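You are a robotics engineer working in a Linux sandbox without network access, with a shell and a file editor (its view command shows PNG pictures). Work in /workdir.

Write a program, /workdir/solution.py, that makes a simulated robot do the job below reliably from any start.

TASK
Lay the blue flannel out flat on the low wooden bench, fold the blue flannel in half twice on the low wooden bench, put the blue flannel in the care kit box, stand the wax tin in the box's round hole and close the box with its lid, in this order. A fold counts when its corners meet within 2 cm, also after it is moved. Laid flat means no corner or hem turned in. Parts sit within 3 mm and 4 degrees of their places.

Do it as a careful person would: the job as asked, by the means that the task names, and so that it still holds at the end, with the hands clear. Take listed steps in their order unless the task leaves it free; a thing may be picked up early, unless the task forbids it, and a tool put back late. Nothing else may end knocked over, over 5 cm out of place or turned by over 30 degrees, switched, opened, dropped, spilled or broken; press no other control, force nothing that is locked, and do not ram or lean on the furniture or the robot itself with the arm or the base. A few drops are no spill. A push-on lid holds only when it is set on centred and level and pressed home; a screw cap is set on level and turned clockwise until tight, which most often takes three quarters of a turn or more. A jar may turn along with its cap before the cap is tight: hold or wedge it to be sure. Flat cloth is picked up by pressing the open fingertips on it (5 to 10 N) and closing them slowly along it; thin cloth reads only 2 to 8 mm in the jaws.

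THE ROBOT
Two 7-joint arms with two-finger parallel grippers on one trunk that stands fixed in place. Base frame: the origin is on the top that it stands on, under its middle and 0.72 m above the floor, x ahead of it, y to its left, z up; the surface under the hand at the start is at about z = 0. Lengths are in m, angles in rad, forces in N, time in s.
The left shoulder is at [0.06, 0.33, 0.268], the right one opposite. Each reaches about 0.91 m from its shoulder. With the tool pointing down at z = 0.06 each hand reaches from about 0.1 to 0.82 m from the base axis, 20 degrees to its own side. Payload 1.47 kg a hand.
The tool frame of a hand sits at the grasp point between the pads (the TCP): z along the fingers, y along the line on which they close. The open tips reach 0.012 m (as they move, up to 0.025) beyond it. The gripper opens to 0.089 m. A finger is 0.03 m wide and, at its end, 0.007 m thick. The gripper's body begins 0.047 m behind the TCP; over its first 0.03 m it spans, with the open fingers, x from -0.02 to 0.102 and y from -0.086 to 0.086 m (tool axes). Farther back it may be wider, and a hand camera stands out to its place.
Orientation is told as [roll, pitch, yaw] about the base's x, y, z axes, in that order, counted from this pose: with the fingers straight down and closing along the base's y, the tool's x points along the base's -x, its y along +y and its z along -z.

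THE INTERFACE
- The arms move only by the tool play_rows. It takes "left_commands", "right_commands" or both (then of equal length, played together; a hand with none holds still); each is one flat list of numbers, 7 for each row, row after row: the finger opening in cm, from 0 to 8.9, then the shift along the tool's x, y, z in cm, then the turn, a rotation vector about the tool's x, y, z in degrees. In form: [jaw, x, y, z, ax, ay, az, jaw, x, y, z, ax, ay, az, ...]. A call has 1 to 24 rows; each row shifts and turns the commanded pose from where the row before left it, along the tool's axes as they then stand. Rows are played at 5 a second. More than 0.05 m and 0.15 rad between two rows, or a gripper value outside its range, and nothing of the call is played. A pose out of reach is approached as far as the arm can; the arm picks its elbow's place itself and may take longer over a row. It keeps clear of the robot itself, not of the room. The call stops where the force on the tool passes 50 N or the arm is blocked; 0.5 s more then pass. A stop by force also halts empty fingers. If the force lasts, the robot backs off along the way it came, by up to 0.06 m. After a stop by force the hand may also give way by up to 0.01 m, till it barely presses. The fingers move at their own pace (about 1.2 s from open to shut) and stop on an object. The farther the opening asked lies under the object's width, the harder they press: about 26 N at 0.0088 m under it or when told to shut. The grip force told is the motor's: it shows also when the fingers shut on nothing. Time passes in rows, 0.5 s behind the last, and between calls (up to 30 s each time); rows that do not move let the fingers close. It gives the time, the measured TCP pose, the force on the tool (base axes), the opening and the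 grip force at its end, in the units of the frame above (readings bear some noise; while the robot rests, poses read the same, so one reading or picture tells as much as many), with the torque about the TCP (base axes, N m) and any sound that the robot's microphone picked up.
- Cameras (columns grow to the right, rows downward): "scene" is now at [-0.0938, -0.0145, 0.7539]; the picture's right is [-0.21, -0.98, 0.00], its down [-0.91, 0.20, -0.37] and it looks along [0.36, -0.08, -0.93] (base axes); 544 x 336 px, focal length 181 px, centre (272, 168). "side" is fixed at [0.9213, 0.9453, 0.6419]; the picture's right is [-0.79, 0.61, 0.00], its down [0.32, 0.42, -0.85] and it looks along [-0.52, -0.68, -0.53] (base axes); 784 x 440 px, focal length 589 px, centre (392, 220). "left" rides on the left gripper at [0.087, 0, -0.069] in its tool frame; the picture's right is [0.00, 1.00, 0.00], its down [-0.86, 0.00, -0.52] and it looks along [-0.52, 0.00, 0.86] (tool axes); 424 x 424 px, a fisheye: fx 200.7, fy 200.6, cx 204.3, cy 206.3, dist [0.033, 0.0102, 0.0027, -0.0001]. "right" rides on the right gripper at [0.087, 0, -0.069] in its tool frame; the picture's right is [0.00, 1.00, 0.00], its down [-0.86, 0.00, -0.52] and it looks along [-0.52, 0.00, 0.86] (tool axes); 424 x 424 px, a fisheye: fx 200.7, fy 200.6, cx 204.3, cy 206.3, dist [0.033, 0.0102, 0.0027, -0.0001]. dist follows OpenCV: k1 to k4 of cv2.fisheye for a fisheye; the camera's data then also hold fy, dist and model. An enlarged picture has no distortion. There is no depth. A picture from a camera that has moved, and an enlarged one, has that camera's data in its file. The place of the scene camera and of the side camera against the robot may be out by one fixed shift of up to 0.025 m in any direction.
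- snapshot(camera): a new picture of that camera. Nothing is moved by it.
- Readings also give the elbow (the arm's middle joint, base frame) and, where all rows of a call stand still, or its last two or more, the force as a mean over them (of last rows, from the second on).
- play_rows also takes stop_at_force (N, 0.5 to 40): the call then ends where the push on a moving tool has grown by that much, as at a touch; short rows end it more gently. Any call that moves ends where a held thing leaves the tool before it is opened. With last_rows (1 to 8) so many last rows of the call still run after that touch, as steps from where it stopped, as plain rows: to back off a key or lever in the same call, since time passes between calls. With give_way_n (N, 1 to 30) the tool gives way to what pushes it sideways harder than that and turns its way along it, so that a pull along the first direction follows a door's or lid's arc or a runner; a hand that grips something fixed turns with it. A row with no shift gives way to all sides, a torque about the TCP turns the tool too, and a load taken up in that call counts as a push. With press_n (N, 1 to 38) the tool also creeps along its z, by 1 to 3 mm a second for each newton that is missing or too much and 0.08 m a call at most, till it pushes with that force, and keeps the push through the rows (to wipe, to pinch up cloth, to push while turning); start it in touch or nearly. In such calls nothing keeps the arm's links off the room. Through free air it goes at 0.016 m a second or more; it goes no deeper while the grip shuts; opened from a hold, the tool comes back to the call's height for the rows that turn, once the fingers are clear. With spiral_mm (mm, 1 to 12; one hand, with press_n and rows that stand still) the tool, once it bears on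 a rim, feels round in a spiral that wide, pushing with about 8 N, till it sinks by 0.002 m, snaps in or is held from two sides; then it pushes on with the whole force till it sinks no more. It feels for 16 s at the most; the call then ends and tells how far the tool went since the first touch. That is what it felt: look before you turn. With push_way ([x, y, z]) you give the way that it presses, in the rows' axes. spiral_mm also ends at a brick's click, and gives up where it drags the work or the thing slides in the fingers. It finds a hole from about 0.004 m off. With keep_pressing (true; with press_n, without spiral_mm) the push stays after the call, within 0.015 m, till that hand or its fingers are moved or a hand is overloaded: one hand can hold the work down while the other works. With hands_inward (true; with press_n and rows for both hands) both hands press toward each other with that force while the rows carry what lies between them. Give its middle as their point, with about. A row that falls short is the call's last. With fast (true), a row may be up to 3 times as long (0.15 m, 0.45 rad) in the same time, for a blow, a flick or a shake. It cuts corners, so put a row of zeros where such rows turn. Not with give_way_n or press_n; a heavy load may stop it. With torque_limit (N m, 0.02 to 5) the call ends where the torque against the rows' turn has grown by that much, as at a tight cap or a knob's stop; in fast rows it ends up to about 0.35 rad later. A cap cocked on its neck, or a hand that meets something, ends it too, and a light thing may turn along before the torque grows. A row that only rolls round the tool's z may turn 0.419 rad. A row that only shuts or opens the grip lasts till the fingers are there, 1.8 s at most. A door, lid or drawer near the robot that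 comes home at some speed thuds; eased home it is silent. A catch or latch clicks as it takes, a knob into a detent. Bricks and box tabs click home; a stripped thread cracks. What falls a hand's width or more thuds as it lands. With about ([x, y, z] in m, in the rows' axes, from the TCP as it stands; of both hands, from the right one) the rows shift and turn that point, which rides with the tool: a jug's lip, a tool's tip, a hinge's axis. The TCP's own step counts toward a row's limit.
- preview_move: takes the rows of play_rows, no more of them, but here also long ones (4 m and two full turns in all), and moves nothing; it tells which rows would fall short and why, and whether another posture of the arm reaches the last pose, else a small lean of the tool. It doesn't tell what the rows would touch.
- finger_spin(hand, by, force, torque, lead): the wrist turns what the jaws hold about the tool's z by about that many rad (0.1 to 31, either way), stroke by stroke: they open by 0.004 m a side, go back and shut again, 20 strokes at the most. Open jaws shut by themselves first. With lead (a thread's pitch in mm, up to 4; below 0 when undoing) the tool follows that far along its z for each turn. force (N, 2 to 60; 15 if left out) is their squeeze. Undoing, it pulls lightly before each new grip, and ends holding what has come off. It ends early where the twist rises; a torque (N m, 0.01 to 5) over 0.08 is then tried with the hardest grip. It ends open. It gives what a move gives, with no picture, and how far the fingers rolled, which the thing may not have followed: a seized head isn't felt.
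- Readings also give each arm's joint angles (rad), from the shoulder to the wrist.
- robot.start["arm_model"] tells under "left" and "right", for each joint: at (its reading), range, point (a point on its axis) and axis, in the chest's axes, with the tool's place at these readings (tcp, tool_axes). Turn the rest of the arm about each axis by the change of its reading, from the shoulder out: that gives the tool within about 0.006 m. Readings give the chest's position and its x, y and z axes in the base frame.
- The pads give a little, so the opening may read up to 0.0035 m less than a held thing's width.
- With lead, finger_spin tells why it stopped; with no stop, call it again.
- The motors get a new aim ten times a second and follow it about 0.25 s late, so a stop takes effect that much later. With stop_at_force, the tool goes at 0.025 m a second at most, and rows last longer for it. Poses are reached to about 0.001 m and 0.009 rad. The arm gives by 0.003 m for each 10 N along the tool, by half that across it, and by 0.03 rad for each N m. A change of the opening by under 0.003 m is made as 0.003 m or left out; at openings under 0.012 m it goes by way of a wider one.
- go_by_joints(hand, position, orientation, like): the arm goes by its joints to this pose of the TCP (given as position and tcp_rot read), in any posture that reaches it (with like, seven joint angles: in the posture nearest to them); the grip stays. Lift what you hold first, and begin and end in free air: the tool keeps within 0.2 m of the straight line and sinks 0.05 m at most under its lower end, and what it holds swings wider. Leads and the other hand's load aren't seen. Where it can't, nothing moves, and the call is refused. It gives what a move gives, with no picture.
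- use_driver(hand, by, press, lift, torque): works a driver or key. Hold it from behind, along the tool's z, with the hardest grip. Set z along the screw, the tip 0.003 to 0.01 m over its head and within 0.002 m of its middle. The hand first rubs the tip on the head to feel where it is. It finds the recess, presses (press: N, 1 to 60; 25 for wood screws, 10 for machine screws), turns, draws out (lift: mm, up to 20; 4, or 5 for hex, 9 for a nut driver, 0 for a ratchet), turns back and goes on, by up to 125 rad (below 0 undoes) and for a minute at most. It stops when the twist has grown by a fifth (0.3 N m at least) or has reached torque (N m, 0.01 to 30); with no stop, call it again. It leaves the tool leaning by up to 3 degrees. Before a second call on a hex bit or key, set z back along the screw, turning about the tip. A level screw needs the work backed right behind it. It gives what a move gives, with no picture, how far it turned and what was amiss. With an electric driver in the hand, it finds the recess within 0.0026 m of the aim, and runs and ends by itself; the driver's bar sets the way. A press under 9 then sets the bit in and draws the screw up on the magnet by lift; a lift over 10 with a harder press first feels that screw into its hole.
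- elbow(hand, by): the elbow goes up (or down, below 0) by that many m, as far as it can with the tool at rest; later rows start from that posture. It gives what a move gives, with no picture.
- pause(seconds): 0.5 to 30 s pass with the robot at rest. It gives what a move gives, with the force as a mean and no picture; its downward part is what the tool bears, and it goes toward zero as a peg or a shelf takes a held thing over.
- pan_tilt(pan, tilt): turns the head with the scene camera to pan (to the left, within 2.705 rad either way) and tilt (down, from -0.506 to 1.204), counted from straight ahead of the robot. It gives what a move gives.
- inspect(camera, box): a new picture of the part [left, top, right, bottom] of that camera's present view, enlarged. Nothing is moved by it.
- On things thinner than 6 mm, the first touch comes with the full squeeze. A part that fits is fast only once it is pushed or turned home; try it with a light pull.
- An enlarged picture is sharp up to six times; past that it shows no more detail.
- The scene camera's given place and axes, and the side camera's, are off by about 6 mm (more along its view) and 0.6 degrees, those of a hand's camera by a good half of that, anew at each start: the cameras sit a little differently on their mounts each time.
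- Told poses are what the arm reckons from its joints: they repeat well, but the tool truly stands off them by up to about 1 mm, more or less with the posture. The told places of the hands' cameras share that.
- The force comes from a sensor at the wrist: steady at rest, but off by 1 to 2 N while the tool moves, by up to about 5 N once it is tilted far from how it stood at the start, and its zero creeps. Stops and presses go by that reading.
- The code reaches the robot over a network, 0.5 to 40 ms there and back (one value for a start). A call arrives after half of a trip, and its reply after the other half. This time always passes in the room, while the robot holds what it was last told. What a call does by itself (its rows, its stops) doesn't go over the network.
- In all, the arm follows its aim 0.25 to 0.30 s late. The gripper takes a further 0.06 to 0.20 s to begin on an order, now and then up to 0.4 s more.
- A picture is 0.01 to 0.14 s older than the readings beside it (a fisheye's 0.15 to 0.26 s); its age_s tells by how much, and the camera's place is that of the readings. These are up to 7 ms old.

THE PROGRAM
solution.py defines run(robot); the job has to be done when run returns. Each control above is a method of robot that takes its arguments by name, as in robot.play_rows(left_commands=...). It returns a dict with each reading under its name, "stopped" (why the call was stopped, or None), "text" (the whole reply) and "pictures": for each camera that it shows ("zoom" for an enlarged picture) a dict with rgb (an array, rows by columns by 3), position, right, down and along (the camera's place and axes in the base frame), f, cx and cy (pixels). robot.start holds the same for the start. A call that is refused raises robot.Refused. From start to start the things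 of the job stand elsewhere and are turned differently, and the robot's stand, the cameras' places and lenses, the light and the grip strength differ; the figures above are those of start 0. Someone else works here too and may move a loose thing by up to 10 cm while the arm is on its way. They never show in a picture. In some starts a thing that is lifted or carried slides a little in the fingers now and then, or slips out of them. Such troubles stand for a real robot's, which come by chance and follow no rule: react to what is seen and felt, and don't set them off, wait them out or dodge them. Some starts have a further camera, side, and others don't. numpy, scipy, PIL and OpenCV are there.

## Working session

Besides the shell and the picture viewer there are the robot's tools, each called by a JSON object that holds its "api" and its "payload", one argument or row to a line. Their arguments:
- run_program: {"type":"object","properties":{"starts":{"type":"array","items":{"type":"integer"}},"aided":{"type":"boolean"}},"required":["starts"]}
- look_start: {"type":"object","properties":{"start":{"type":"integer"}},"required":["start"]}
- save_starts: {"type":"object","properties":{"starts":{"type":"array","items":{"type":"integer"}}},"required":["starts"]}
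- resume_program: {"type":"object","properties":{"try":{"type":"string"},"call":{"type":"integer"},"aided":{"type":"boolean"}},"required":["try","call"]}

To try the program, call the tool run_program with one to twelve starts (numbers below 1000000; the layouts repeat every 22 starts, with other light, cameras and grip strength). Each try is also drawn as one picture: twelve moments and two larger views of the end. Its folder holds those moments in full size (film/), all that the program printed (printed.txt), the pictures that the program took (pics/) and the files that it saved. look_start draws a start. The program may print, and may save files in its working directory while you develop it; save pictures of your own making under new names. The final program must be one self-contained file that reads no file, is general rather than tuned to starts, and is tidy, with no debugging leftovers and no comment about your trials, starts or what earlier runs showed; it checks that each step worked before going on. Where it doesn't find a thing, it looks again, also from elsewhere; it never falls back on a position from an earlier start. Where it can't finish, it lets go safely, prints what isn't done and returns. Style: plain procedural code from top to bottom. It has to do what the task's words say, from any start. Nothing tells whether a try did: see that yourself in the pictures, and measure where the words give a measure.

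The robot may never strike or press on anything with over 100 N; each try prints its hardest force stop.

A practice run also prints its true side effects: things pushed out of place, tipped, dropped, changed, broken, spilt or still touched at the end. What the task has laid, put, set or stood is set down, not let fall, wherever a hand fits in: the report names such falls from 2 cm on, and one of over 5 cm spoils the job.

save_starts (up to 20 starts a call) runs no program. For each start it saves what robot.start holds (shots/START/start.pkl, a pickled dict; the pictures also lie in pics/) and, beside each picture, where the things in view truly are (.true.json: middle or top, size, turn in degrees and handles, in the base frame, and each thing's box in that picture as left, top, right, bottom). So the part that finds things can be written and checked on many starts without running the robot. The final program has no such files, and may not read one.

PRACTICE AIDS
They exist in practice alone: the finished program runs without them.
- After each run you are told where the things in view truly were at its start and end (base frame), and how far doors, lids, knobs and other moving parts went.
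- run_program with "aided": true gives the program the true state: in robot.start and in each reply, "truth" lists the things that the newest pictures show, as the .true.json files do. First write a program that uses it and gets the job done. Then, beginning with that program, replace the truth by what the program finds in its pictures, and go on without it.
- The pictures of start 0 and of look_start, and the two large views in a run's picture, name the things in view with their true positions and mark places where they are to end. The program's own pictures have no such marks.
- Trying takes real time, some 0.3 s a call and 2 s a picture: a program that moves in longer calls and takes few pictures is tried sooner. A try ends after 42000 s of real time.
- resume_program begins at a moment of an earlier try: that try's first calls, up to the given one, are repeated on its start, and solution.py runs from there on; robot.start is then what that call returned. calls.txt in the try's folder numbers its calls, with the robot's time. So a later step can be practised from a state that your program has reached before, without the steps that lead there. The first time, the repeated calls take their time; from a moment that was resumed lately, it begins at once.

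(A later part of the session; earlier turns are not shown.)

```bash
cd /workdir && cat src/rigidact.py src/rigid.py; cat ed.py st.sh
```

```text
# ---------------------------------------------------------------- handling the tin and the lid

def grasp(grip, least, most):
    """Comes down on a thing, shuts the left hand on it and checks its width."""
    must(move({"left": changed(grip, z=grip[2] + 0.03)}))
    must(move({"left": grip}, step=0.01, stop_at_force=8))
    must(move({"left": changed(grip, jaw=0)}, rest=2))
    note_bite(["left"])
    if not least < width("left") < most:
        raise Trouble("the fingers missed")


def seat(goal):
    """Lowers what the left hand holds to the goal, feeling for the way in if it meets an edge. Returns how far it stays above."""
    must(move({"left": changed(goal, z=goal[2] + 0.014)}, step=0.02, rest=1))
    move({"left": changed(goal, z=goal[2] - 0.004)}, step=0.002, stop_at_force=4)
    STAT.append("touch%.1f" % (1000 * (measured("left")[2] - goal[2])))
    if measured("left")[2] > goal[2] + 0.002:
        play({"left": [measured("left")] * 3}, press_n=8, spiral_mm=5)
        STAT.append("spiral%.1f" % (1000 * (measured("left")[2] - goal[2])))
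    return measured("left")[2] - goal[2]


def release():
    p = changed(measured("left"), jaw=width("left") + 0.022)
    must(move({"left": p}, rest=2))
    must(move({"left": leaned("left", changed(p, z=max(p[2] + 0.05, 0.1), toward=(0, 0)))}, step=0.02))


def height_at(xy, about, yaw, press):
    """Presses on a top with the shut fingertips and tells how high it is."""
    p = leaned("left", pose(xy, about, yaw, 0))
    travel({"left": changed(p, z=about + 0.06)})
    must(move({"left": changed(p, z=about + 0.016)}, step=0.01, jaw_step=0.02, rest=1))
    move({"left": changed(p, z=about - 0.008)}, step=0.002, stop_at_force=3)
    top = measured("left")[2]
    if press:
        play({"left": [measured("left")] * 8}, press_n=press)
        top = min(top, measured("left")[2] + 0.0003 * press)
    STAT.append("top%.1f" % (1000 * top))
    must(move({"left": changed(p, z=about + 0.06, jaw=0.02)}, step=0.02))
    return top


def place_tin():
    """Tells whether the tin stands in the hole; if not, carries it there, low over the bench."""
    end_yaw = best_turn("left", pose(AT["box"], 0.1, AT["box"][2] + np.pi / 2, 0), 2 * np.pi)[3]
    locate("box", end_yaw)
    hole, outward = placed(AT["box"], HOLE), left_of(heading(AT["box"][2]))
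    end_yaw += wrap(angle_of(outward) - end_yaw)
    boxed = point_gaps(AT["tin"][:2], footprint("box")) < 0.03
    yaw = end_yaw if boxed else within_turn("left", AT["tin"][:2], end_yaw + wrap(angle_of(-AT["tin"][:2]) - end_yaw))
    locate("tin", yaw)
    tin, top = AT["tin"][:2].copy(), TIN_TOP
    boxed = point_gaps(tin, footprint("box")) < 0
    if boxed:
        top = height_at(tin, TIN_TOP + FLOOR, end_yaw, 0)
        STAT.append("tin off%.1f" % (1000 * np.linalg.norm(tin - hole[:2])))
        if top < TIN_TOP + FLOOR + 0.0015 and np.linalg.norm(tin - hole[:2]) < 0.012:
            return True
    grip = pose(tin, top - 0.014 - 0.005 * (not boxed), yaw, 0.078)
    must(move({"left": changed(grip, z=0.08)}))
    grasp(grip, 0.046, 0.056)
    ready = pose(hole[:2] + 0.087 * outward, 0.03, end_yaw, 0)
    if boxed:
        path = [changed(grip, z=0.07, jaw=0), changed(ready, z=0.07)]
    else:
        along = heading(AT["box"][2]) * np.clip((tin - ready[:2]) @ heading(AT["box"][2]), -0.19, 0.19)
        path = [changed(grip, z=0.03, jaw=0), changed(ready, xy=ready[:2] + along)]
    AT["tin"][:2] = (tin + ready[:2]) / 2
    must(move({"left": path + [ready]}, step=0.03, rest=1))
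    AT["tin"][:2] = ready[:2]
    TAG[0] = "tin held"
    pic, hand = picture("left"), measured("left")
    held, plain = fit_rings([pic], np.r_[hand[:2], 0, hand[2] + top - grip[2]], lifts=np.arange(-0.008, 0.005, 0.002))
    hole, plainer = fit_rings([pic], np.r_[hole[:2], 0, INSERT], (HOLE_RADIUS,))
    foot = held[3] - TIN_TOP - hand[2]
    STAT.append("held x%.1f z%.1f s%.2f/%.2f" % ((held[:2] - hand[:2]) @ outward * 1000, foot * 1000, plain, plainer))
    if min(plain, plainer) < 0.5 or np.linalg.norm(held[:2] - hand[:2]) > 0.008:
        raise Trouble("the tin has slid in the fingers")
    goal = leaned("left", pose(hole[:2] + hand[:2] - held[:2], FLOOR - foot, hand[3], 0))
    must(move({"left": [changed(p, z=RIM + 0.005 - foot) for p in (ready, goal)]}, step=0.025))
    AT["tin"][:2] = hole[:2]
    seat(goal)
    release()
    return False


def lid_turns():
    """The hand's yaws at the lid and at the box, with the lid's short side along the hand's x."""
    options = []
    for k, m in product(range(-4, 3), range(-4, 3)):
        path = [pose(AT["lid"], 0.1, AT["lid"][2] + k * np.pi, 0), pose(AT["box"], 0.1, AT["box"][2] + m * np.pi, 0)]
        options.append((10 * min(wrist_room("left", path), 0.9) - abs(path[1][3] - path[0][3]), path[0][3], path[1][3]))
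    return max(options)[1:]


def see_lid():
    """Measures the lid from two places, with its height and its tilt. Returns the hand's yaw at the lid."""
    pic = locate("lid", lid_turns()[0])
    TAG[0] = "lid close"
    yaw = lid_turns()[0]
    near = look_from("left", leaned("left", pose(AT["lid"], AT["lid"][3] + 0.11, yaw, OPEN)))
    lid, share = fit_lid([pic, near], AT["lid"], np.eye(6))
    check("lid", lid, share)
    if share < 0.5:
        raise Trouble("the lid is not where it was")
    AT["lid"] = lid
    return lid_turns()[0]


def place_lid():
    """Tells whether the lid sits on the box; if not, sets it on, or else down in front of the box for a new start."""
    if point_gaps(AT["lid"][:2], footprint("box")) > 0.05:
        locate("box", lid_turns()[1])
    yaw, lid = see_lid(), AT["lid"].copy()
    end_yaw, on_bench = lid_turns()[1], lid[3] < LID_TOP + 0.005
    STAT.append("lid z%.1f t%.1f" % (1000 * lid[3], np.degrees(np.hypot(*lid[4:]))))
    if abs(lid[3] - LID_SEATED) < 0.008 and np.hypot(*lid[4:]) < 0.05:
        spot = lid[:2] + 0.04 * unit(SHOULDER["left"] - lid[:2])
        if height_at(spot, LID_SEATED, angle_of(lid[:2] - spot) - np.pi / 2, 12) < LID_SEATED + 0.0018:
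            return True
    grip = leaned("left", pose(placed(lid, [0, 0, 0.005]), max(lid[3], LID_TOP) + 0.005 if not on_bench else LID_TOP + 0.005, yaw, 0.06))
    must(move({"left": changed(grip, z=grip[2] + 0.06)}))
    grasp(grip, 0.012, 0.028)
    toward = heading(AT["box"][2]) * np.sign(heading(AT["box"][2]) @ AT["box"][:2])
    ready = pose(AT["box"][:2] - 0.27 * toward, 0.035, end_yaw, 0)
    goal = leaned("left", pose(AT["box"], LID_SEATED + 0.005, end_yaw, 0))
    if on_bench:
        AT["lid"][:2] = (lid[:2] + ready[:2]) / 2
        must(move({"left": [changed(grip, z=0.035, jaw=0), ready]}, step=0.025, turn=0.08, rest=1))
        AT["lid"][:3] = [*ready[:2], end_yaw]
        TAG[0] = "lid held"
        pic, hand = picture("left"), measured("left")
        held, share = fit_lid([pic], np.r_[hand[:2], hand[3], hand[2] - 0.005, 0, 0], np.vstack([np.r_[heading(hand[3]), 0, 0, 0, 0], np.eye(6)[2:5]]))
        check("lid", held, share)
        off = held[:2] - hand[:2]
        STAT.append("held x%.1f z%.1f a%.1f s%.2f" % (off @ heading(hand[3]) * 1000, (held[3] - hand[2] + 0.005) * 1000, np.degrees(held[2] - hand[3]), share))
        if share < 0.75 or held[3] < hand[2] - 0.009 or np.linalg.norm(off) > 0.005:
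            raise Trouble("the lid has slid in the fingers")
        goal = changed(goal, xy=goal[:2] - off, yaw=end_yaw - held[2] + hand[3])
        must(move({"left": [changed(ready, z=0.09), changed(goal, z=0.09)]}, step=0.03))
        if seat(goal) < 0.0035:
            AT["lid"] = np.r_[AT["box"][:3], LID_SEATED, 0, 0]
            release()
            return False
    must(move({"left": [changed(measured("left"), z=0.095), changed(ready, z=0.095), ready]}, step=0.025))
    AT["lid"] = np.r_[ready[:2], end_yaw, LID_TOP, 0, 0]
    free_hands()
    return False


def persist(step, what):
    """Repeats a step till it finds its work done."""
    for _ in range(V["tries"]):
        try:
            if step():
                return
        except Trouble as trouble:
            note_trouble(trouble)
            free_hands()
    raise Trouble(what)

# ---------------------------------------------------------------- seeing the box, the lid and the tin
# A place is [x, y, yaw, z, tilt about its x, tilt about its y]. The box's own y points to the end with the round hole.

BOX = np.array([0.212, 0.282])   # the lid has the same outline
RIM, WALL, INSERT, FLOOR = 0.044, 0.006, 0.015, 0.005
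HOLE = np.array([0.0, 0.1, INSERT - RIM])
LID_TOP, LID_SEATED = 0.010, 0.048
TIN_RADIUS, TIN_TOP, HOLE_RADIUS = 0.026, 0.032, 0.027
TIN_RINGS = (0.0205, TIN_RADIUS)
MAST_RADIUS = 0.07               # of the foot of the mast that carries the robot's head
YELLOW, BLUISH = np.array([-1.0, 2.0, -1.0]), np.array([-1.0, 0.0, 1.0])
MAPLE = YELLOW + [0, 0.25, 0]
BENCH = np.zeros(3)              # the logarithm of the bench's colour


def learn_bench(pics):
    colours = []
    for pic in pics:
        image, valid, _ = top_view(pic, pic["position"], 0.25, 0.0, 0.005)
        colours.append(np.log(image[valid] + 3))
    colours = np.vstack(colours)
    level = colours.mean(1, keepdims=True)
    BENCH[:] = np.median(colours - level, 0) + np.median(level)


def mosaic(pics, centre, half, z, cell):
    """The colours of a plane against the bench's, each cell from the picture that sees it most steeply."""
    best, colour = 0.0, 0.0
    for pic in pics:
        image, valid, points = top_view(pic, centre, half, z, cell)
        valid &= segment_gap(pic["position"][:2], points[..., :2], np.zeros(2), np.zeros(2)) > MAST_RADIUS
        steep = valid / np.linalg.norm(points - pic["position"], axis=-1)
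        colour = np.where((steep > best)[..., None], np.log(cv2.GaussianBlur(image, (0, 0), 0.7) + 3) - BENCH, colour)
        best = np.maximum(best, steep)
    return colour.astype(np.float32), points


def ramp(value, low, high):
    return np.clip((value - low) / (high - low), 0, 1).astype(np.float32)


def mean_over(grid, patch):
    return cv2.filter2D(grid.astype(np.float32), -1, (patch / patch.sum()).astype(np.float32), borderType=cv2.BORDER_CONSTANT)


def patch_axes(half, cell, yaw):
    steps = np.arange(-round(half / cell), round(half / cell) + 1) * cell
    xy = np.stack(np.meshgrid(steps, steps, indexing="ij"), -1)
    return xy @ heading(yaw), xy @ left_of(heading(yaw))


def stands_out(value, u, v, out, band):
    """By how much the value inside an outline passes the one outside it, on nearly all sides. out: the distance from the outline."""
    sector = np.floor(np.arctan2(v, u) / (np.pi / 4)) % 8
    steps = np.sort([mean_over(value, (sector == k) & (out > -band) & (out < 0)) - mean_over(value, (sector == k) & (out > 0) & (out < band))
                     for k in range(8)], 0)
    return np.maximum(np.minimum(steps[:7].mean(0), 2 * steps[2]), 0)


def best_of(scores, points, yaws, z, least):
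    k, i, j = np.unravel_index(np.argmax(scores), np.shape(scores))
    log("rough", points[i, j], scores[k][i, j])
    return np.r_[points[i, j, :2], yaws[k], z, 0, 0] if scores[k][i, j] > least else None


def rough_lid(pics, centre, half, z):
    """A maple rectangle with a brass knob in its middle."""
    colour, points = mosaic(pics, centre, half, z, 0.005)
    brass = ramp(colour @ YELLOW, 0.35, 0.6) * ramp(colour[..., 0], -0.9, -0.5)
    knob = cv2.dilate(cv2.blur(brass, (2, 2)), np.ones((11, 11)))
    yaws, scores = np.radians(np.arange(0, 180, 5)), []
    for yaw in yaws:
        u, v = patch_axes(0.21, 0.005, yaw)
        out = np.maximum(np.abs(u) - BOX[0] / 2, np.abs(v) - BOX[1] / 2)
        scores.append(stands_out(np.clip(colour @ MAPLE, -0.3, 0.5), u, v, out, 0.02) * (0.3 + 0.7 * knob))
    return best_of(scores, points, yaws, z, 0.08)


def lining(colour):
    """How far a colour is the green of the felt or the blue of the flannel."""
    return ramp(colour[..., 1] - colour[..., 0], 0.17, 0.27)


def rough_box(pics, centre, half, z):
    """A square of green felt, or of flannel, with a strip of maple along one side."""
    colour, points = mosaic(pics, centre, half, z / 3, 0.005)
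    felt = lining(colour)
    wood = ramp(colour @ MAPLE, 0.0, 0.2) * (1 - felt)
    yaws, scores = np.radians(np.arange(0, 360, 5)), []
    for yaw in yaws:
        u, v = patch_axes(0.21, 0.005, yaw)
        out = np.maximum(np.abs(u), np.abs(v + 0.035)) - 0.1
        square = mean_over(felt, out < 0) - mean_over(felt, (out > 0) & (out < 0.025))
        scores.append(np.maximum(square, 0) * np.sqrt(mean_over(wood, (np.abs(u) < 0.1) & (np.abs(v - 0.1) < 0.035)).clip(0, 1)))
    return best_of(scores, points, yaws, z, 0.3)


def ringed(colour, cell, radii):
    """For each cell, how well the edges around it run along circles of these radii, on all sides."""
    u, v = patch_axes(0.032, cell, 0)
    angle, ring = np.arctan2(v, u), sum(np.exp(-((np.hypot(u, v) - radius) / (2 * cell)) ** 2) for radius in radii)
    slope = cv2.Sobel(colour, -1, 0, 1) + 1j * cv2.Sobel(colour, -1, 1, 0)
    twice = (slope**2).sum(2) / ((np.abs(slope) ** 2).sum(2) + 0.12)
    quarters = [ring * (np.floor(angle / (np.pi / 2)) % 4 == k) for k in range(4)]
    scores = [sum(cv2.filter2D(part, -1, quarter * wave / quarter.sum()) for part, wave in ((twice.real, np.cos(2 * angle)), (twice.imag, np.sin(2 * angle))))
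              for quarter in quarters]
    return np.sort(scores, 0)[:3].mean(0)


def rough_tin(pics, centre, half, z):
    """A ringed disc of bare metal, which is less brown than the wood around it."""
    colour, points = mosaic(pics, centre, half, z, 0.002)
    u, v = patch_axes(0.04, 0.002, 0)
    metal = stands_out(np.clip(colour @ BLUISH, -0.4, 0.4), u, v, np.hypot(u, v) - TIN_RADIUS, 0.01)
    return best_of([ringed(colour, 0.002, TIN_RINGS) * ramp(metal, 0.02, 0.1)], points, [0], z, 0.33)


def fit_rings(pics, place, radii=TIN_RINGS, lifts=(0.0,)):
    """The middle of the tin's top or of the hole, within 2 cm of a place, and how plainly it shows."""
    best = place, 0.0
    for lift in lifts:
        image, _, points = top_view(min(pics, key=lambda pic: np.linalg.norm(pic["position"][:2] - place[:2])), place, 0.052, place[3] + lift, 0.0005)
        score = ringed(np.log(cv2.GaussianBlur(image, (0, 0), 1.0) + 3), 0.0005, radii)[64:-64, 64:-64]
        x, y, z = points[64:-64, 64:-64].reshape(-1, 3)[score.argmax()]
        best = max(best, (np.array([x, y, 0, z, 0, 0]), score.max() / 0.6), key=lambda found: found[1])
    return best


def placed(place, local):
    """Points given in a thing's own axes, in the base frame."""
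    turn = Rot.from_euler("z", place[2]) * Rot.from_rotvec([place[4], place[5], 0])
    return np.asarray(local, float) @ turn.as_matrix().T + place[[0, 1, 3]]


def rectangle_edges(size):
    """Points along the sides of a rectangle, and their outward normals."""
    points, normals = [], []
    for normal in ([1, 0], [0, 1], [-1, 0], [0, -1]):
        way = left_of(np.array(normal))
        reach = np.abs(way) @ size / 2 - 0.012
        for along in np.linspace(-reach, reach, 22):
            points.append([*(normal * size / 2 + along * way), 0])
            normals.append([*normal, 0])
    return np.array(points), np.array(normals, float)


def find_steps(pic, points, normals, reach, tint):
    """For each point, the pixel nearby along its normal where the tint falls most sharply."""
    along = np.arange(-reach - 0.004, reach + 0.004, 0.0004)
    across = np.cross(normals, [0, 0, 1])[:, None, None] * np.linspace(-0.002, 0.002, 3)[:, None]
    uv = project(pic, points[:, None, None] + normals[:, None, None] * along[:, None, None] + across)
    colours = np.stack([map_coordinates(pic["rgb"][..., c].astype(float), [uv[..., 1], uv[..., 0]], order=1).mean(2) for c in range(3)], -1)
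    step = -gaussian_filter1d(np.log(colours + 3) @ tint, min(1.5 + 300 * reach, 4.0), axis=1, order=1)
    top = step[:, 10:-10].argmax(1) + 10
    offsets = [along[k] + 0.0004 * np.clip(peak_offset(*row[k - 1:k + 2]), -1, 1) for row, k in zip(step, top)]
    seen = clear_view(pic, uv[:, [10, -10], 1]).all(1)
    return project(pic, points + normals * np.array(offsets)[:, None]), seen, step.max(1) > 0.003


def fit_edges(pics, place, edges, tint, free, reaches):
    """Moves a place till the thing's edges lie where the pictures show them. edges gives their points and normals, in the
    thing's axes, for a camera's eye in those axes; the rows of free are the changes allowed. Returns the place and the share of the edges in view that agree."""
    place = np.array(place, float)
    for reach in reaches:
        local, normals, eyes, ways, in_view = [], [], [], [], 0
        for pic in pics:
            origin, eye = placed(place, [0, 0, 0]), frame(pic)[0]
            axes = placed(place, np.eye(3)) - origin
            points, outward = edges(axes @ (eye - origin))
            pixels, seen, clear = find_steps(pic, placed(place, points), outward @ axes, reach, tint)
            use, in_view = seen & clear, in_view + seen.sum()
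            local, normals = local + list(points[use]), normals + list(outward[use])
            eyes, ways = eyes + [eye] * use.sum(), ways + list(rays(pic, pixels[use])[1])
        if len(local) < 15:
            return place, 0.0

        def misfit(change):
            trial = place + change @ free
            axes = placed(trial, np.eye(3)) - placed(trial, [0, 0, 0])
            gap, way = (np.array(eyes) - placed(trial, local)) @ axes.T, np.array(ways) @ axes.T
            return ((gap - way * gap[:, 2:] / way[:, 2:]) * normals).sum(1) * 1000

        change = np.zeros(len(free))
        for scale in (400 * reach, 150 * reach + 0.3):
            change = least_squares(misfit, change, loss="cauchy", f_scale=scale, x_scale=0.01).x
        off = misfit(change)
        place += change @ free
    log("fit", place, len(off), in_view, "bias", np.median(off).round(2), "scatter", np.median(np.abs(off)).round(2))
    return place, (np.abs(off) < 2).sum() / in_view


def hollow(edges, eye, depth):
    """The edges of a hollow where its floor meets the walls that the eye sees, and along the top of the others."""
    points, normals = edges
    points[:, 2] -= depth * (((eye - points) * normals).sum(1) < 0)
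    return points, normals


def box_edges(eye):
    """The dark walls against the floor inside and against the bench outside, with the normals pointing into the walls."""
    inner, outer = rectangle_edges(BOX - 2 * WALL), rectangle_edges(BOX)
    inner = hollow(inner, eye, RIM - np.where(inner[0][:, 1] > 0.068, INSERT, FLOOR))
    outer = hollow((outer[0], -outer[1]), eye, RIM)
    return np.vstack([inner[0], outer[0]]), np.vstack([inner[1], outer[1]])


def fit_box(pics, place):
    return fit_edges(pics, place, box_edges, YELLOW, np.eye(6)[:3], (0.016, 0.007, 0.003))


def fit_lid(pics, place, free=np.eye(6)[:3]):
    return fit_edges(pics, place, lambda eye: rectangle_edges(BOX), MAPLE, free, (0.016, 0.007, 0.002))
def sub(path, old, new, count=1):
    path='/workdir/src/'+path+'.py'; s=open(path).read()
    assert old in s, (path, old[:60])
    open(path,'w').write(s.replace(old,new,count))
def cut(path, start, end, new):
    path='/workdir/src/'+path+'.py'; s=open(path).read(); a=s.index(start); b=s.index(end,a) if end else len(s)
    open(path,'w').write(s[:a]+new+s[b:])
#!/bin/bash
# usage: st.sh NNN [width]
for d in $(ls -d runs/$1_start* | sort -t t -k3 -n); do echo "== ${d#*_}"; sed -n '/STAT/,$p' $d/log.txt | grep -v '^ *$' | grep -v STAT | sed 's/sNone/s-/; s/!! the flannel would not lie as it should/LIMIT/; s/drag0 / /g; s/pair//g' | cut -c1-${2:-230}; done
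```

```bash
cd /workdir && cat phase.py shear.py; ./st.sh 033 200 | head -150
```

```text
exec(open('/workdir/dev.py').read())
import re,ast
for n in sys.argv[1:]:
  for d in sorted(glob.glob(f'runs/{n}_start*'),key=lambda d:int(d.split('start')[1])):
    txt=open(d+'/log.txt').read(); seen=None
    for m in re.finditer(r'\[ *([\d.]+) +\d+\] (seen (\w+) true (\[\[.*\]\])|fold paths \{.left.: array\(\[\[([^\]]*)\][\s\S]*?.right.: array\(\[\[([^\]]*)\]|bite (left|right) \[([^\]]*)\].* w ([\d.]+))',txt):
        if m[3]: seen=(m[3],np.array(ast.literal_eval(m[4]))); G=None
        elif m[5]: G={'left':np.array(ast.literal_eval(m[5])),'right':np.array(ast.literal_eval(m[6]))}; done=set()
        elif G and m[7] not in done:
            h=m[7]; done.add(h); p=np.array(m[8].split(),float); g=G[h]; oc=seen[1][:,:2]; c=left_of(heading(g[3]))
            mids=[((oc[k]+oc[(k+1)%4])/2,k) for k in range(4) if np.linalg.norm(oc[k]-oc[(k+1)%4])>.2]
            mids=[(q,k) for q,k in mids if np.linalg.norm(q-g[:2])<.04]
            if mids: print(d[5:].replace('start',''),m[1],'fold',int(seen[0])+1,h[0],'w%.1f'%(1000*float(m[9])),'open%.0f'%(g[6]*1000),'cmd-true',['%.1f'%(1000*(g[:2]-q)@c) for q,k in mids],'meas-cmd %.1f'%(1000*(p[:2]-g[:2])@c),'inside',['%.1f'%(1000*abs((g[:2]-q)@heading(g[3]))) for q,k in mids])
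exec(open('/workdir/dev.py').read())
import re
for r in sys.argv[1:]:
  for d in sorted(glob.glob('runs/%s_start*'%r),key=lambda d:int(d.split('start')[1])):
    L=open(d+'/log.txt').read(); out=[]
    for m in re.finditer(r'\[ *([\d.]+) +\d+\] (seen \w+|taut) true (\[\[.*?\]\])',L):
        oc=np.array(eval(m.group(3)))
        if side_lengths(oc).min()>0.24:
            out.append('%s%.0f'%('T' if m.group(2)=='taut' else '',1000*(np.linalg.norm(oc[0]-oc[2])-np.linalg.norm(oc[1]-oc[3])))+('(%.0f)'%(1000*side_lengths(oc).min())))
    print(d[5:],*out,'|',*re.findall(r'(?:hem|diag)\w* [lr]\S+',L.split('STAT')[-1]))
== start0
 28s s- a0.29 [ 60 109] o0.28 z56: (l2* r3) l8.3 
 60s s- a0.29 [ 60 109] o0.28 z55: (l2* r3) l7.7 r3.2 span250 
 124s s- a0.99 [271 290 291 291] o0.97 z15: hem276 l2:38/r1:38 
 144s s0 a1.00 [283 290 292 295] o0.99 z11: hem293 l3:28/r0:28 
 165s s0 a1.01 [283 294 296 296] o0.99 z10: way-64 turn-15 tip0.35 l2.9/r2.9 sym-129,-121,130,132 l2.6/r2.9 
 205s s1 a0.52 [ 8 46] o0.51 z23: hem l way4 turn-22 tip0.55 
   g1 l2.9/r3.5 sym127,-126,-131,132 
   g3 r3.5 l2.6 sym126,-130,-132,131 
   g0 l3.5/r2.9 sym124,-127,-130,132 
   g4 r3.5 l2.9 sym119,-127,-129,128 !! the fingers got a poor bite 
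 331s s- a0.51 [10 55] o0.49 z30: (l2* r3) l6.7 r3.8 span275 LIMIT
== start1
 32s s- a0.30 [102 116] o0.29 z60: (l2* r3)drag22 l2.9 r2.6 span264 
 98s s- a0.97 [276 282 289 291] o0.95 z15: hem276 l2:38/r1:38 refused 
 122s s- a0.97 [282 284 287 295] o0.94 z15: hem297 l2:26/rx:26 
 142s s- a0.98 [282 291 293 296] o0.97 z9: hem283 l2:34/r1:18 
 162s s- a1.00 [287 291 293 295] o0.97 z6: hem295 l1:2/r0:26 
 184s s0 a0.99 [287 287 296 297] o0.97 z6: way-53 turn-7 tip0.35 l2.9/r2.9 sym-132,-129,129,130 l2.9/r2.9 
 224s s1 a0.52 [ 9 12] o0.52 z10: hem l 
   g4 r3.5 l3.5 sym87,-178,-180,68 u45 
   g5 r4.5 l11.2 sym167,-91,-92,154 u-45 
   g6 l2.9/r2.6 sym46,-238,-242,13 u90 
   g0 l0.0/r3.5 sym228,-56,-49,210 u-90 
   g1 l3.2/r3.8 sym128,-143,-145,111 u0 
 357s s- a0.49 [ 7 18] o0.48 z20: hem l LIMIT
== start2
 33s s- a0.28 [ 89 100] o0.28 z64: (l2* r3) l2.1 r2.8 span270 
 109s s- a0.93 [256 286 287 293] o0.93 z23: hem266 l2:44/r1:44 
 130s s0 a1.00 [287 291 291 296] o1.00 z9: hem298 l2:26/r3:26 
 149s s0 a1.00 [288 294 295 298] o0.99 z8: way-54 turn-7 tip0.35 l2.8/r2.4 sym-131,-129,129,131 l2.8/r2.4 
 189s s1 a0.52 [ 5 11] o0.51 z14: hem l way-1 turn-38 tip0.55 
   g3 r3.2 l3.5 sym139,-137,-136,128 l2.8/r3.2 
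 250s s- a0.34 [110] o0.32 z30: (lx* r0)drag57 l3.5 (lx* rx) r2.8 span238 LIMIT
== start3
 30s s- a0.30 [ 97 108] o0.29 z58: (l2* r3)drag18 l1.9 r3.6 span220 
 98s s- a0.89 [234 258 267 292] o0.86 z29: (l1* rx)drag223 l2.4 (lx* r0) r2.4 span275 
 169s s- a1.00 [280 281 293 294] o0.97 z14: hem284 l3:34/r0:34 
 187s s0 a1.01 [286 293 294 294] o0.99 z12: hem291 l2:30/r1:30 
 208s s0 a1.01 [289 291 292 299] o0.98 z11: way-47 turn0 tip0.35 l2.9/r2.9 sym-128,-127,133,131 l2.9/r2.9 
 247s s1 a0.52 [10 12] o0.49 z15: hem l 
   g3 r4.0 l2.9 sym101,-191,-175,85 u45 
   g4 r3.6 l10.8 sym180,-107,-79,171 u-45 
   g5 r10.8 l2.9 sym221,-69,-39,211 u-90 LIMIT
== start4
 30s s- a0.30 [101 109] o0.30 z57: (l2* r3) l2.3 r2.9 span275 
 97s s- a0.99 [278 287 287 295] o0.98 z12: hem278 l2:46/r1:46 
 115s s0 a1.00 [289 290 294 296] o1.00 z11: hem303 l2:30/r3:30 
 134s s0 a1.01 [292 293 295 298] o0.98 z9: way-52 turn-7 tip0.35 l2.9/r2.9 sym-129,-131,130,132 l2.9/r2.9 
 172s s1 a0.52 [6 8] o0.52 z11: hem l way8 turn-30 tip0.55 
   g0 l2.3/r4.3 sym143,-129,-135,133 
   g3 r4.1 l3.2 sym139,-131,-133,130 
   g1 l2.9/r4.1 sym139,-131,-132,131 
   g5 r4.3 l10.7 sym134,-129,-130,124 !! the fingers got a poor bite 
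 294s s- a0.49 [3 9] o0.49 z25: (l2* r0) l2.9 r2.9 span285 LIMIT
== start5
 31s s- a0.28 [ 76 111] o0.28 z54: (l2* r3) l2.6 r2.9 span258 
 92s s- a0.98 [284 286 289 289] o0.97 z10: hem284 l2:42/r1:42 
 113s s- a0.99 [289 290 296 296] o1.00 z9: hem300 l2:32/r3:32 
 132s s0 a0.99 [285 293 296 296] o0.98 z6: way-54 turn-7 tip0.35 l3.2/r2.9 sym-131,-132,129,130 l2.9/r2.9 
 171s s1 a0.51 [ 6 13] o0.51 z8: hem l 
   g2 l11.5/r4.5 sym88,-172,-179,75 u45 
   g3 r11.5 l4.8 sym180,-97,-92,169 u-45 
   g4 r3.8 l4.5 sym205,-56,-45,194 u-90 
   g5 r6.4 l9.9 sym116,-146,-140,101 u0 
 292s s- a0.47 [ 5 10] o0.48 z14: hem l 
   g6 l11.2/r3.5 sym86,-181,-176,76 u45 
   g0 l2.6/r3.5 sym180,-94,-83,172 u-45 
   g1 l3.2/r3.8 sym32,-230,-225,26 u90 LIMIT
== start6
 27s s- a0.35 [ 89 111] o0.35 z52: (l2* rx)drag187 l8.8 
 58s s- a0.35 [ 90 110] o0.35 z49: (l2* rx)drag191 l3.2 (lx* r3) r2.7 span270 
 138s s- a0.91 [242 285 287 292] o0.90 z23: hem257 lx:58/r1:58 refused 
 162s s0 a0.99 [289 291 291 294] o0.98 z9: hem294 l1:2/r0:36 
 178s s0 a0.99 [289 289 292 296] o0.98 z9: way-53 turn-7 tip0.35 l2.7/r2.7 sym-129,-127,132,129 l2.7/r2.7 
 218s s1 a0.51 [8 9] o0.51 z12: hem l way-8 turn-45 tip0.55 
   g1 l6.0/r4.5 sym133,-132,-135,123 l4.0/r4.0 
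 258s s2 a0.27 [13] o0.27 z23: l5.3 l4.5 l4.5 
 288s s2 a0.25 [15] o0.26 z27: @290
 l51.5 held x1.4 z-13.0 s1.14/0.89 touch9.0 spiral3.9 top42.9 tin off4.5 l51.2 held x2.5 z-26.0 s0.87/0.85 touch0.2 top44.0 tin off2.6 l51.2 held x2.5 z-26.0 s0.76/0.86 touch-0.3 top44.0 tin off2.5 l5
 @406
== start7
 30s s- a0.28 [ 73 106] o0.28 z55: (l2* r3) l3.3 r2.6 span264 
 103s s- a0.93 [251 286 289 292] o0.92 z23: hem252 l2:60/r1:60 
 124s s0 a1.01 [290 293 294 295] o0.99 z9: hem296 l1:28/r0:34 
 144s s0 a1.01 [290 293 295 297] o1.00 z9: way-55 turn-15 tip0.35 l2.6/r2.6 sym-131,-132,129,129 l2.6/r2.6 
 184s s1 a0.53 [7 9] o0.52 z11: hem l 
   g1 l4.0/r2.6 sym94,-172,-178,82 u45 
   g2 l11.6/r9.9 sym183,-75,-80,173 u-45 
   g3 r5.0 l2.3 sym70,-213,-218,32 u90 
   g4 r4.0 l7.3 sym233,-29,-29,216 u-90 
   g5 r4.0 l3.6 sym132,-130,-132,114 u0 
 314s s- a0.47 [ 6 15] o0.46 z17: hem l 
   g6 l2.6/r3.6 sym87,-182,-186,72 u45 LIMIT
== start8
 28s s- a0.33 [ 95 110] o0.33 z54: (l2* r3) l8.4 
 60s s- a0.33 [ 96 109] o0.33 z53: (l2* r3) l8.4 
 92s s- a0.33 [ 96 109] o0.33 z53: (l2* r3) l8.4 
 120s s- a0.33 [ 96 109] o0.33 z48: (l3* r0)drag99 l11.6 
 151s s- a0.33 [ 96 111] o0.34 z49: (l2 r3*) r11.2 
 187s s- a0.34 [ 95 118] o0.35 z49: shake l6.8 
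 216s s- a0.35 [100 107] o0.34 z38: (lx* r1)drag69 l10.4 
 248s s- a0.34 [101 119] o0.34 z38: (lx* r1)drag43 l4.0 r0.0 (lx* rx) r4.4 span270 LIMIT
== start9
 30s s- a0.30 [ 95 109] o0.30 z62: (l2* r3) l2.0 r2.3 span285 
 95s s- a0.98 [281 288 289 289] o0.97 z16: hem289 l1:30/r0:30 
 114s s- a1.00 [291 291 293 297] o1.00 z11: hem295 l2:26/r3:26 
 135s s0 a1.00 [290 294 295 295] o1.00 z7: way-48 turn-15 tip0.35 l2.9/r2.9 sym-129,-131,131,131 l2.9/r2.9 
 173s s1 a0.51 [ 7 10] o0.51 z10: hem l 
   g0 l2.3/r4.9 sym99,-171,-175,83 u45 
   g1 l5.2/r3.5 sym187,-70,-74,176 u-45 
   g2 l11.3/r0.0 sym226,-28,-26,215 u-90 
   g3 r4.1 l3.2 sym131,-129,-129,122 u0 
 275s s- a0.48 [3 9] o0.48 z19: hem l 
   g4 r3.2 l3.2 sym163,-88,-86,155 u-45 
   g5 r7.2 l4.1 sym193,-69,-62,184 u-90 !! stopped in row 3 (left hand): the held thing left the tool;  
 361s s- a0.45 [ 4 10] o0.45 z27: hem l LIMIT
== start10
 30s s- a0.33 [ 96 108] o0.32 z53: (lx r0*)drag13 r6.4 l4.8 span250 
 108s s- a0.41 [ 50 126 219 257] o0.40 z37: (l2* r3) l2.7 r3.2 span275 
 171s s- a0.90 [213 275 288 290] o0.87 z16: hem278 l0:38/r3:24 refused 
 201s s- a0.92 [216 280 282 293] o0.90 z17: hem292 l1:10/r0:28 
 221s s- a0.92 [218 283 287 289] o0.90 z16: hem282 l0:34/r3:26 refused 
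 250s s- a0.93 [221 278 287 292] o0.92 z16: hem294 l1:10/r0:28 
 272s s- a0.93 [221 278 289 291] o0.92 z17: (l1* r0) l2.7 r2.7 span275 LIMIT
== start11
 31s s- a0.30 [ 78 107] o0.30 z55: (l2* r3) l2.5 r2.5 span258 
 88s s- a0.95 [267 287 287 293] o0.95 z18: hem270 l2:42/r1:28 
 108s s0 a0.99 [288 290 292 294] o0.99 z10: hem299 l2:24/r3:24 
 130s s0 a0.98 [288 291 294 295] o0.98 z8: way-63 turn-15 tip0.35 !! stopped in row 4 (left hand): the force on the tool changed by as much as was asked;  
 167s s0 a0.98 [288 292 294 295] o0.98 z8: way-63 turn-15 tip0.35 !! stopped in row 4 (left hand): the force on the tool changed by as much as was asked;  
 210s s0 a0.98 [288 292 294 295] o0.98 z8: way-70 turn-22 tip0.35 !! stopped in row 4 (left hand): the force on the tool changed by as much as was asked;  
 249s s0 a0.99 [288 292 294 295] o0.98 z8: way-70 turn-22 tip0.35 !! stopped in row 4 (left hand): the force on the tool changed by as much as was asked;  
 283s s0 a0.99 [288 292 294 295] o0.98 z8: hem291 l1:0/r0:30 
 302s s0 a0.99 [288 292 295 296] o0.99 z7: way-65 turn-15 tip0.35 l2.7/r2.5 sym-131,-127,129,130 l2.7/r2.5 LIMIT
```

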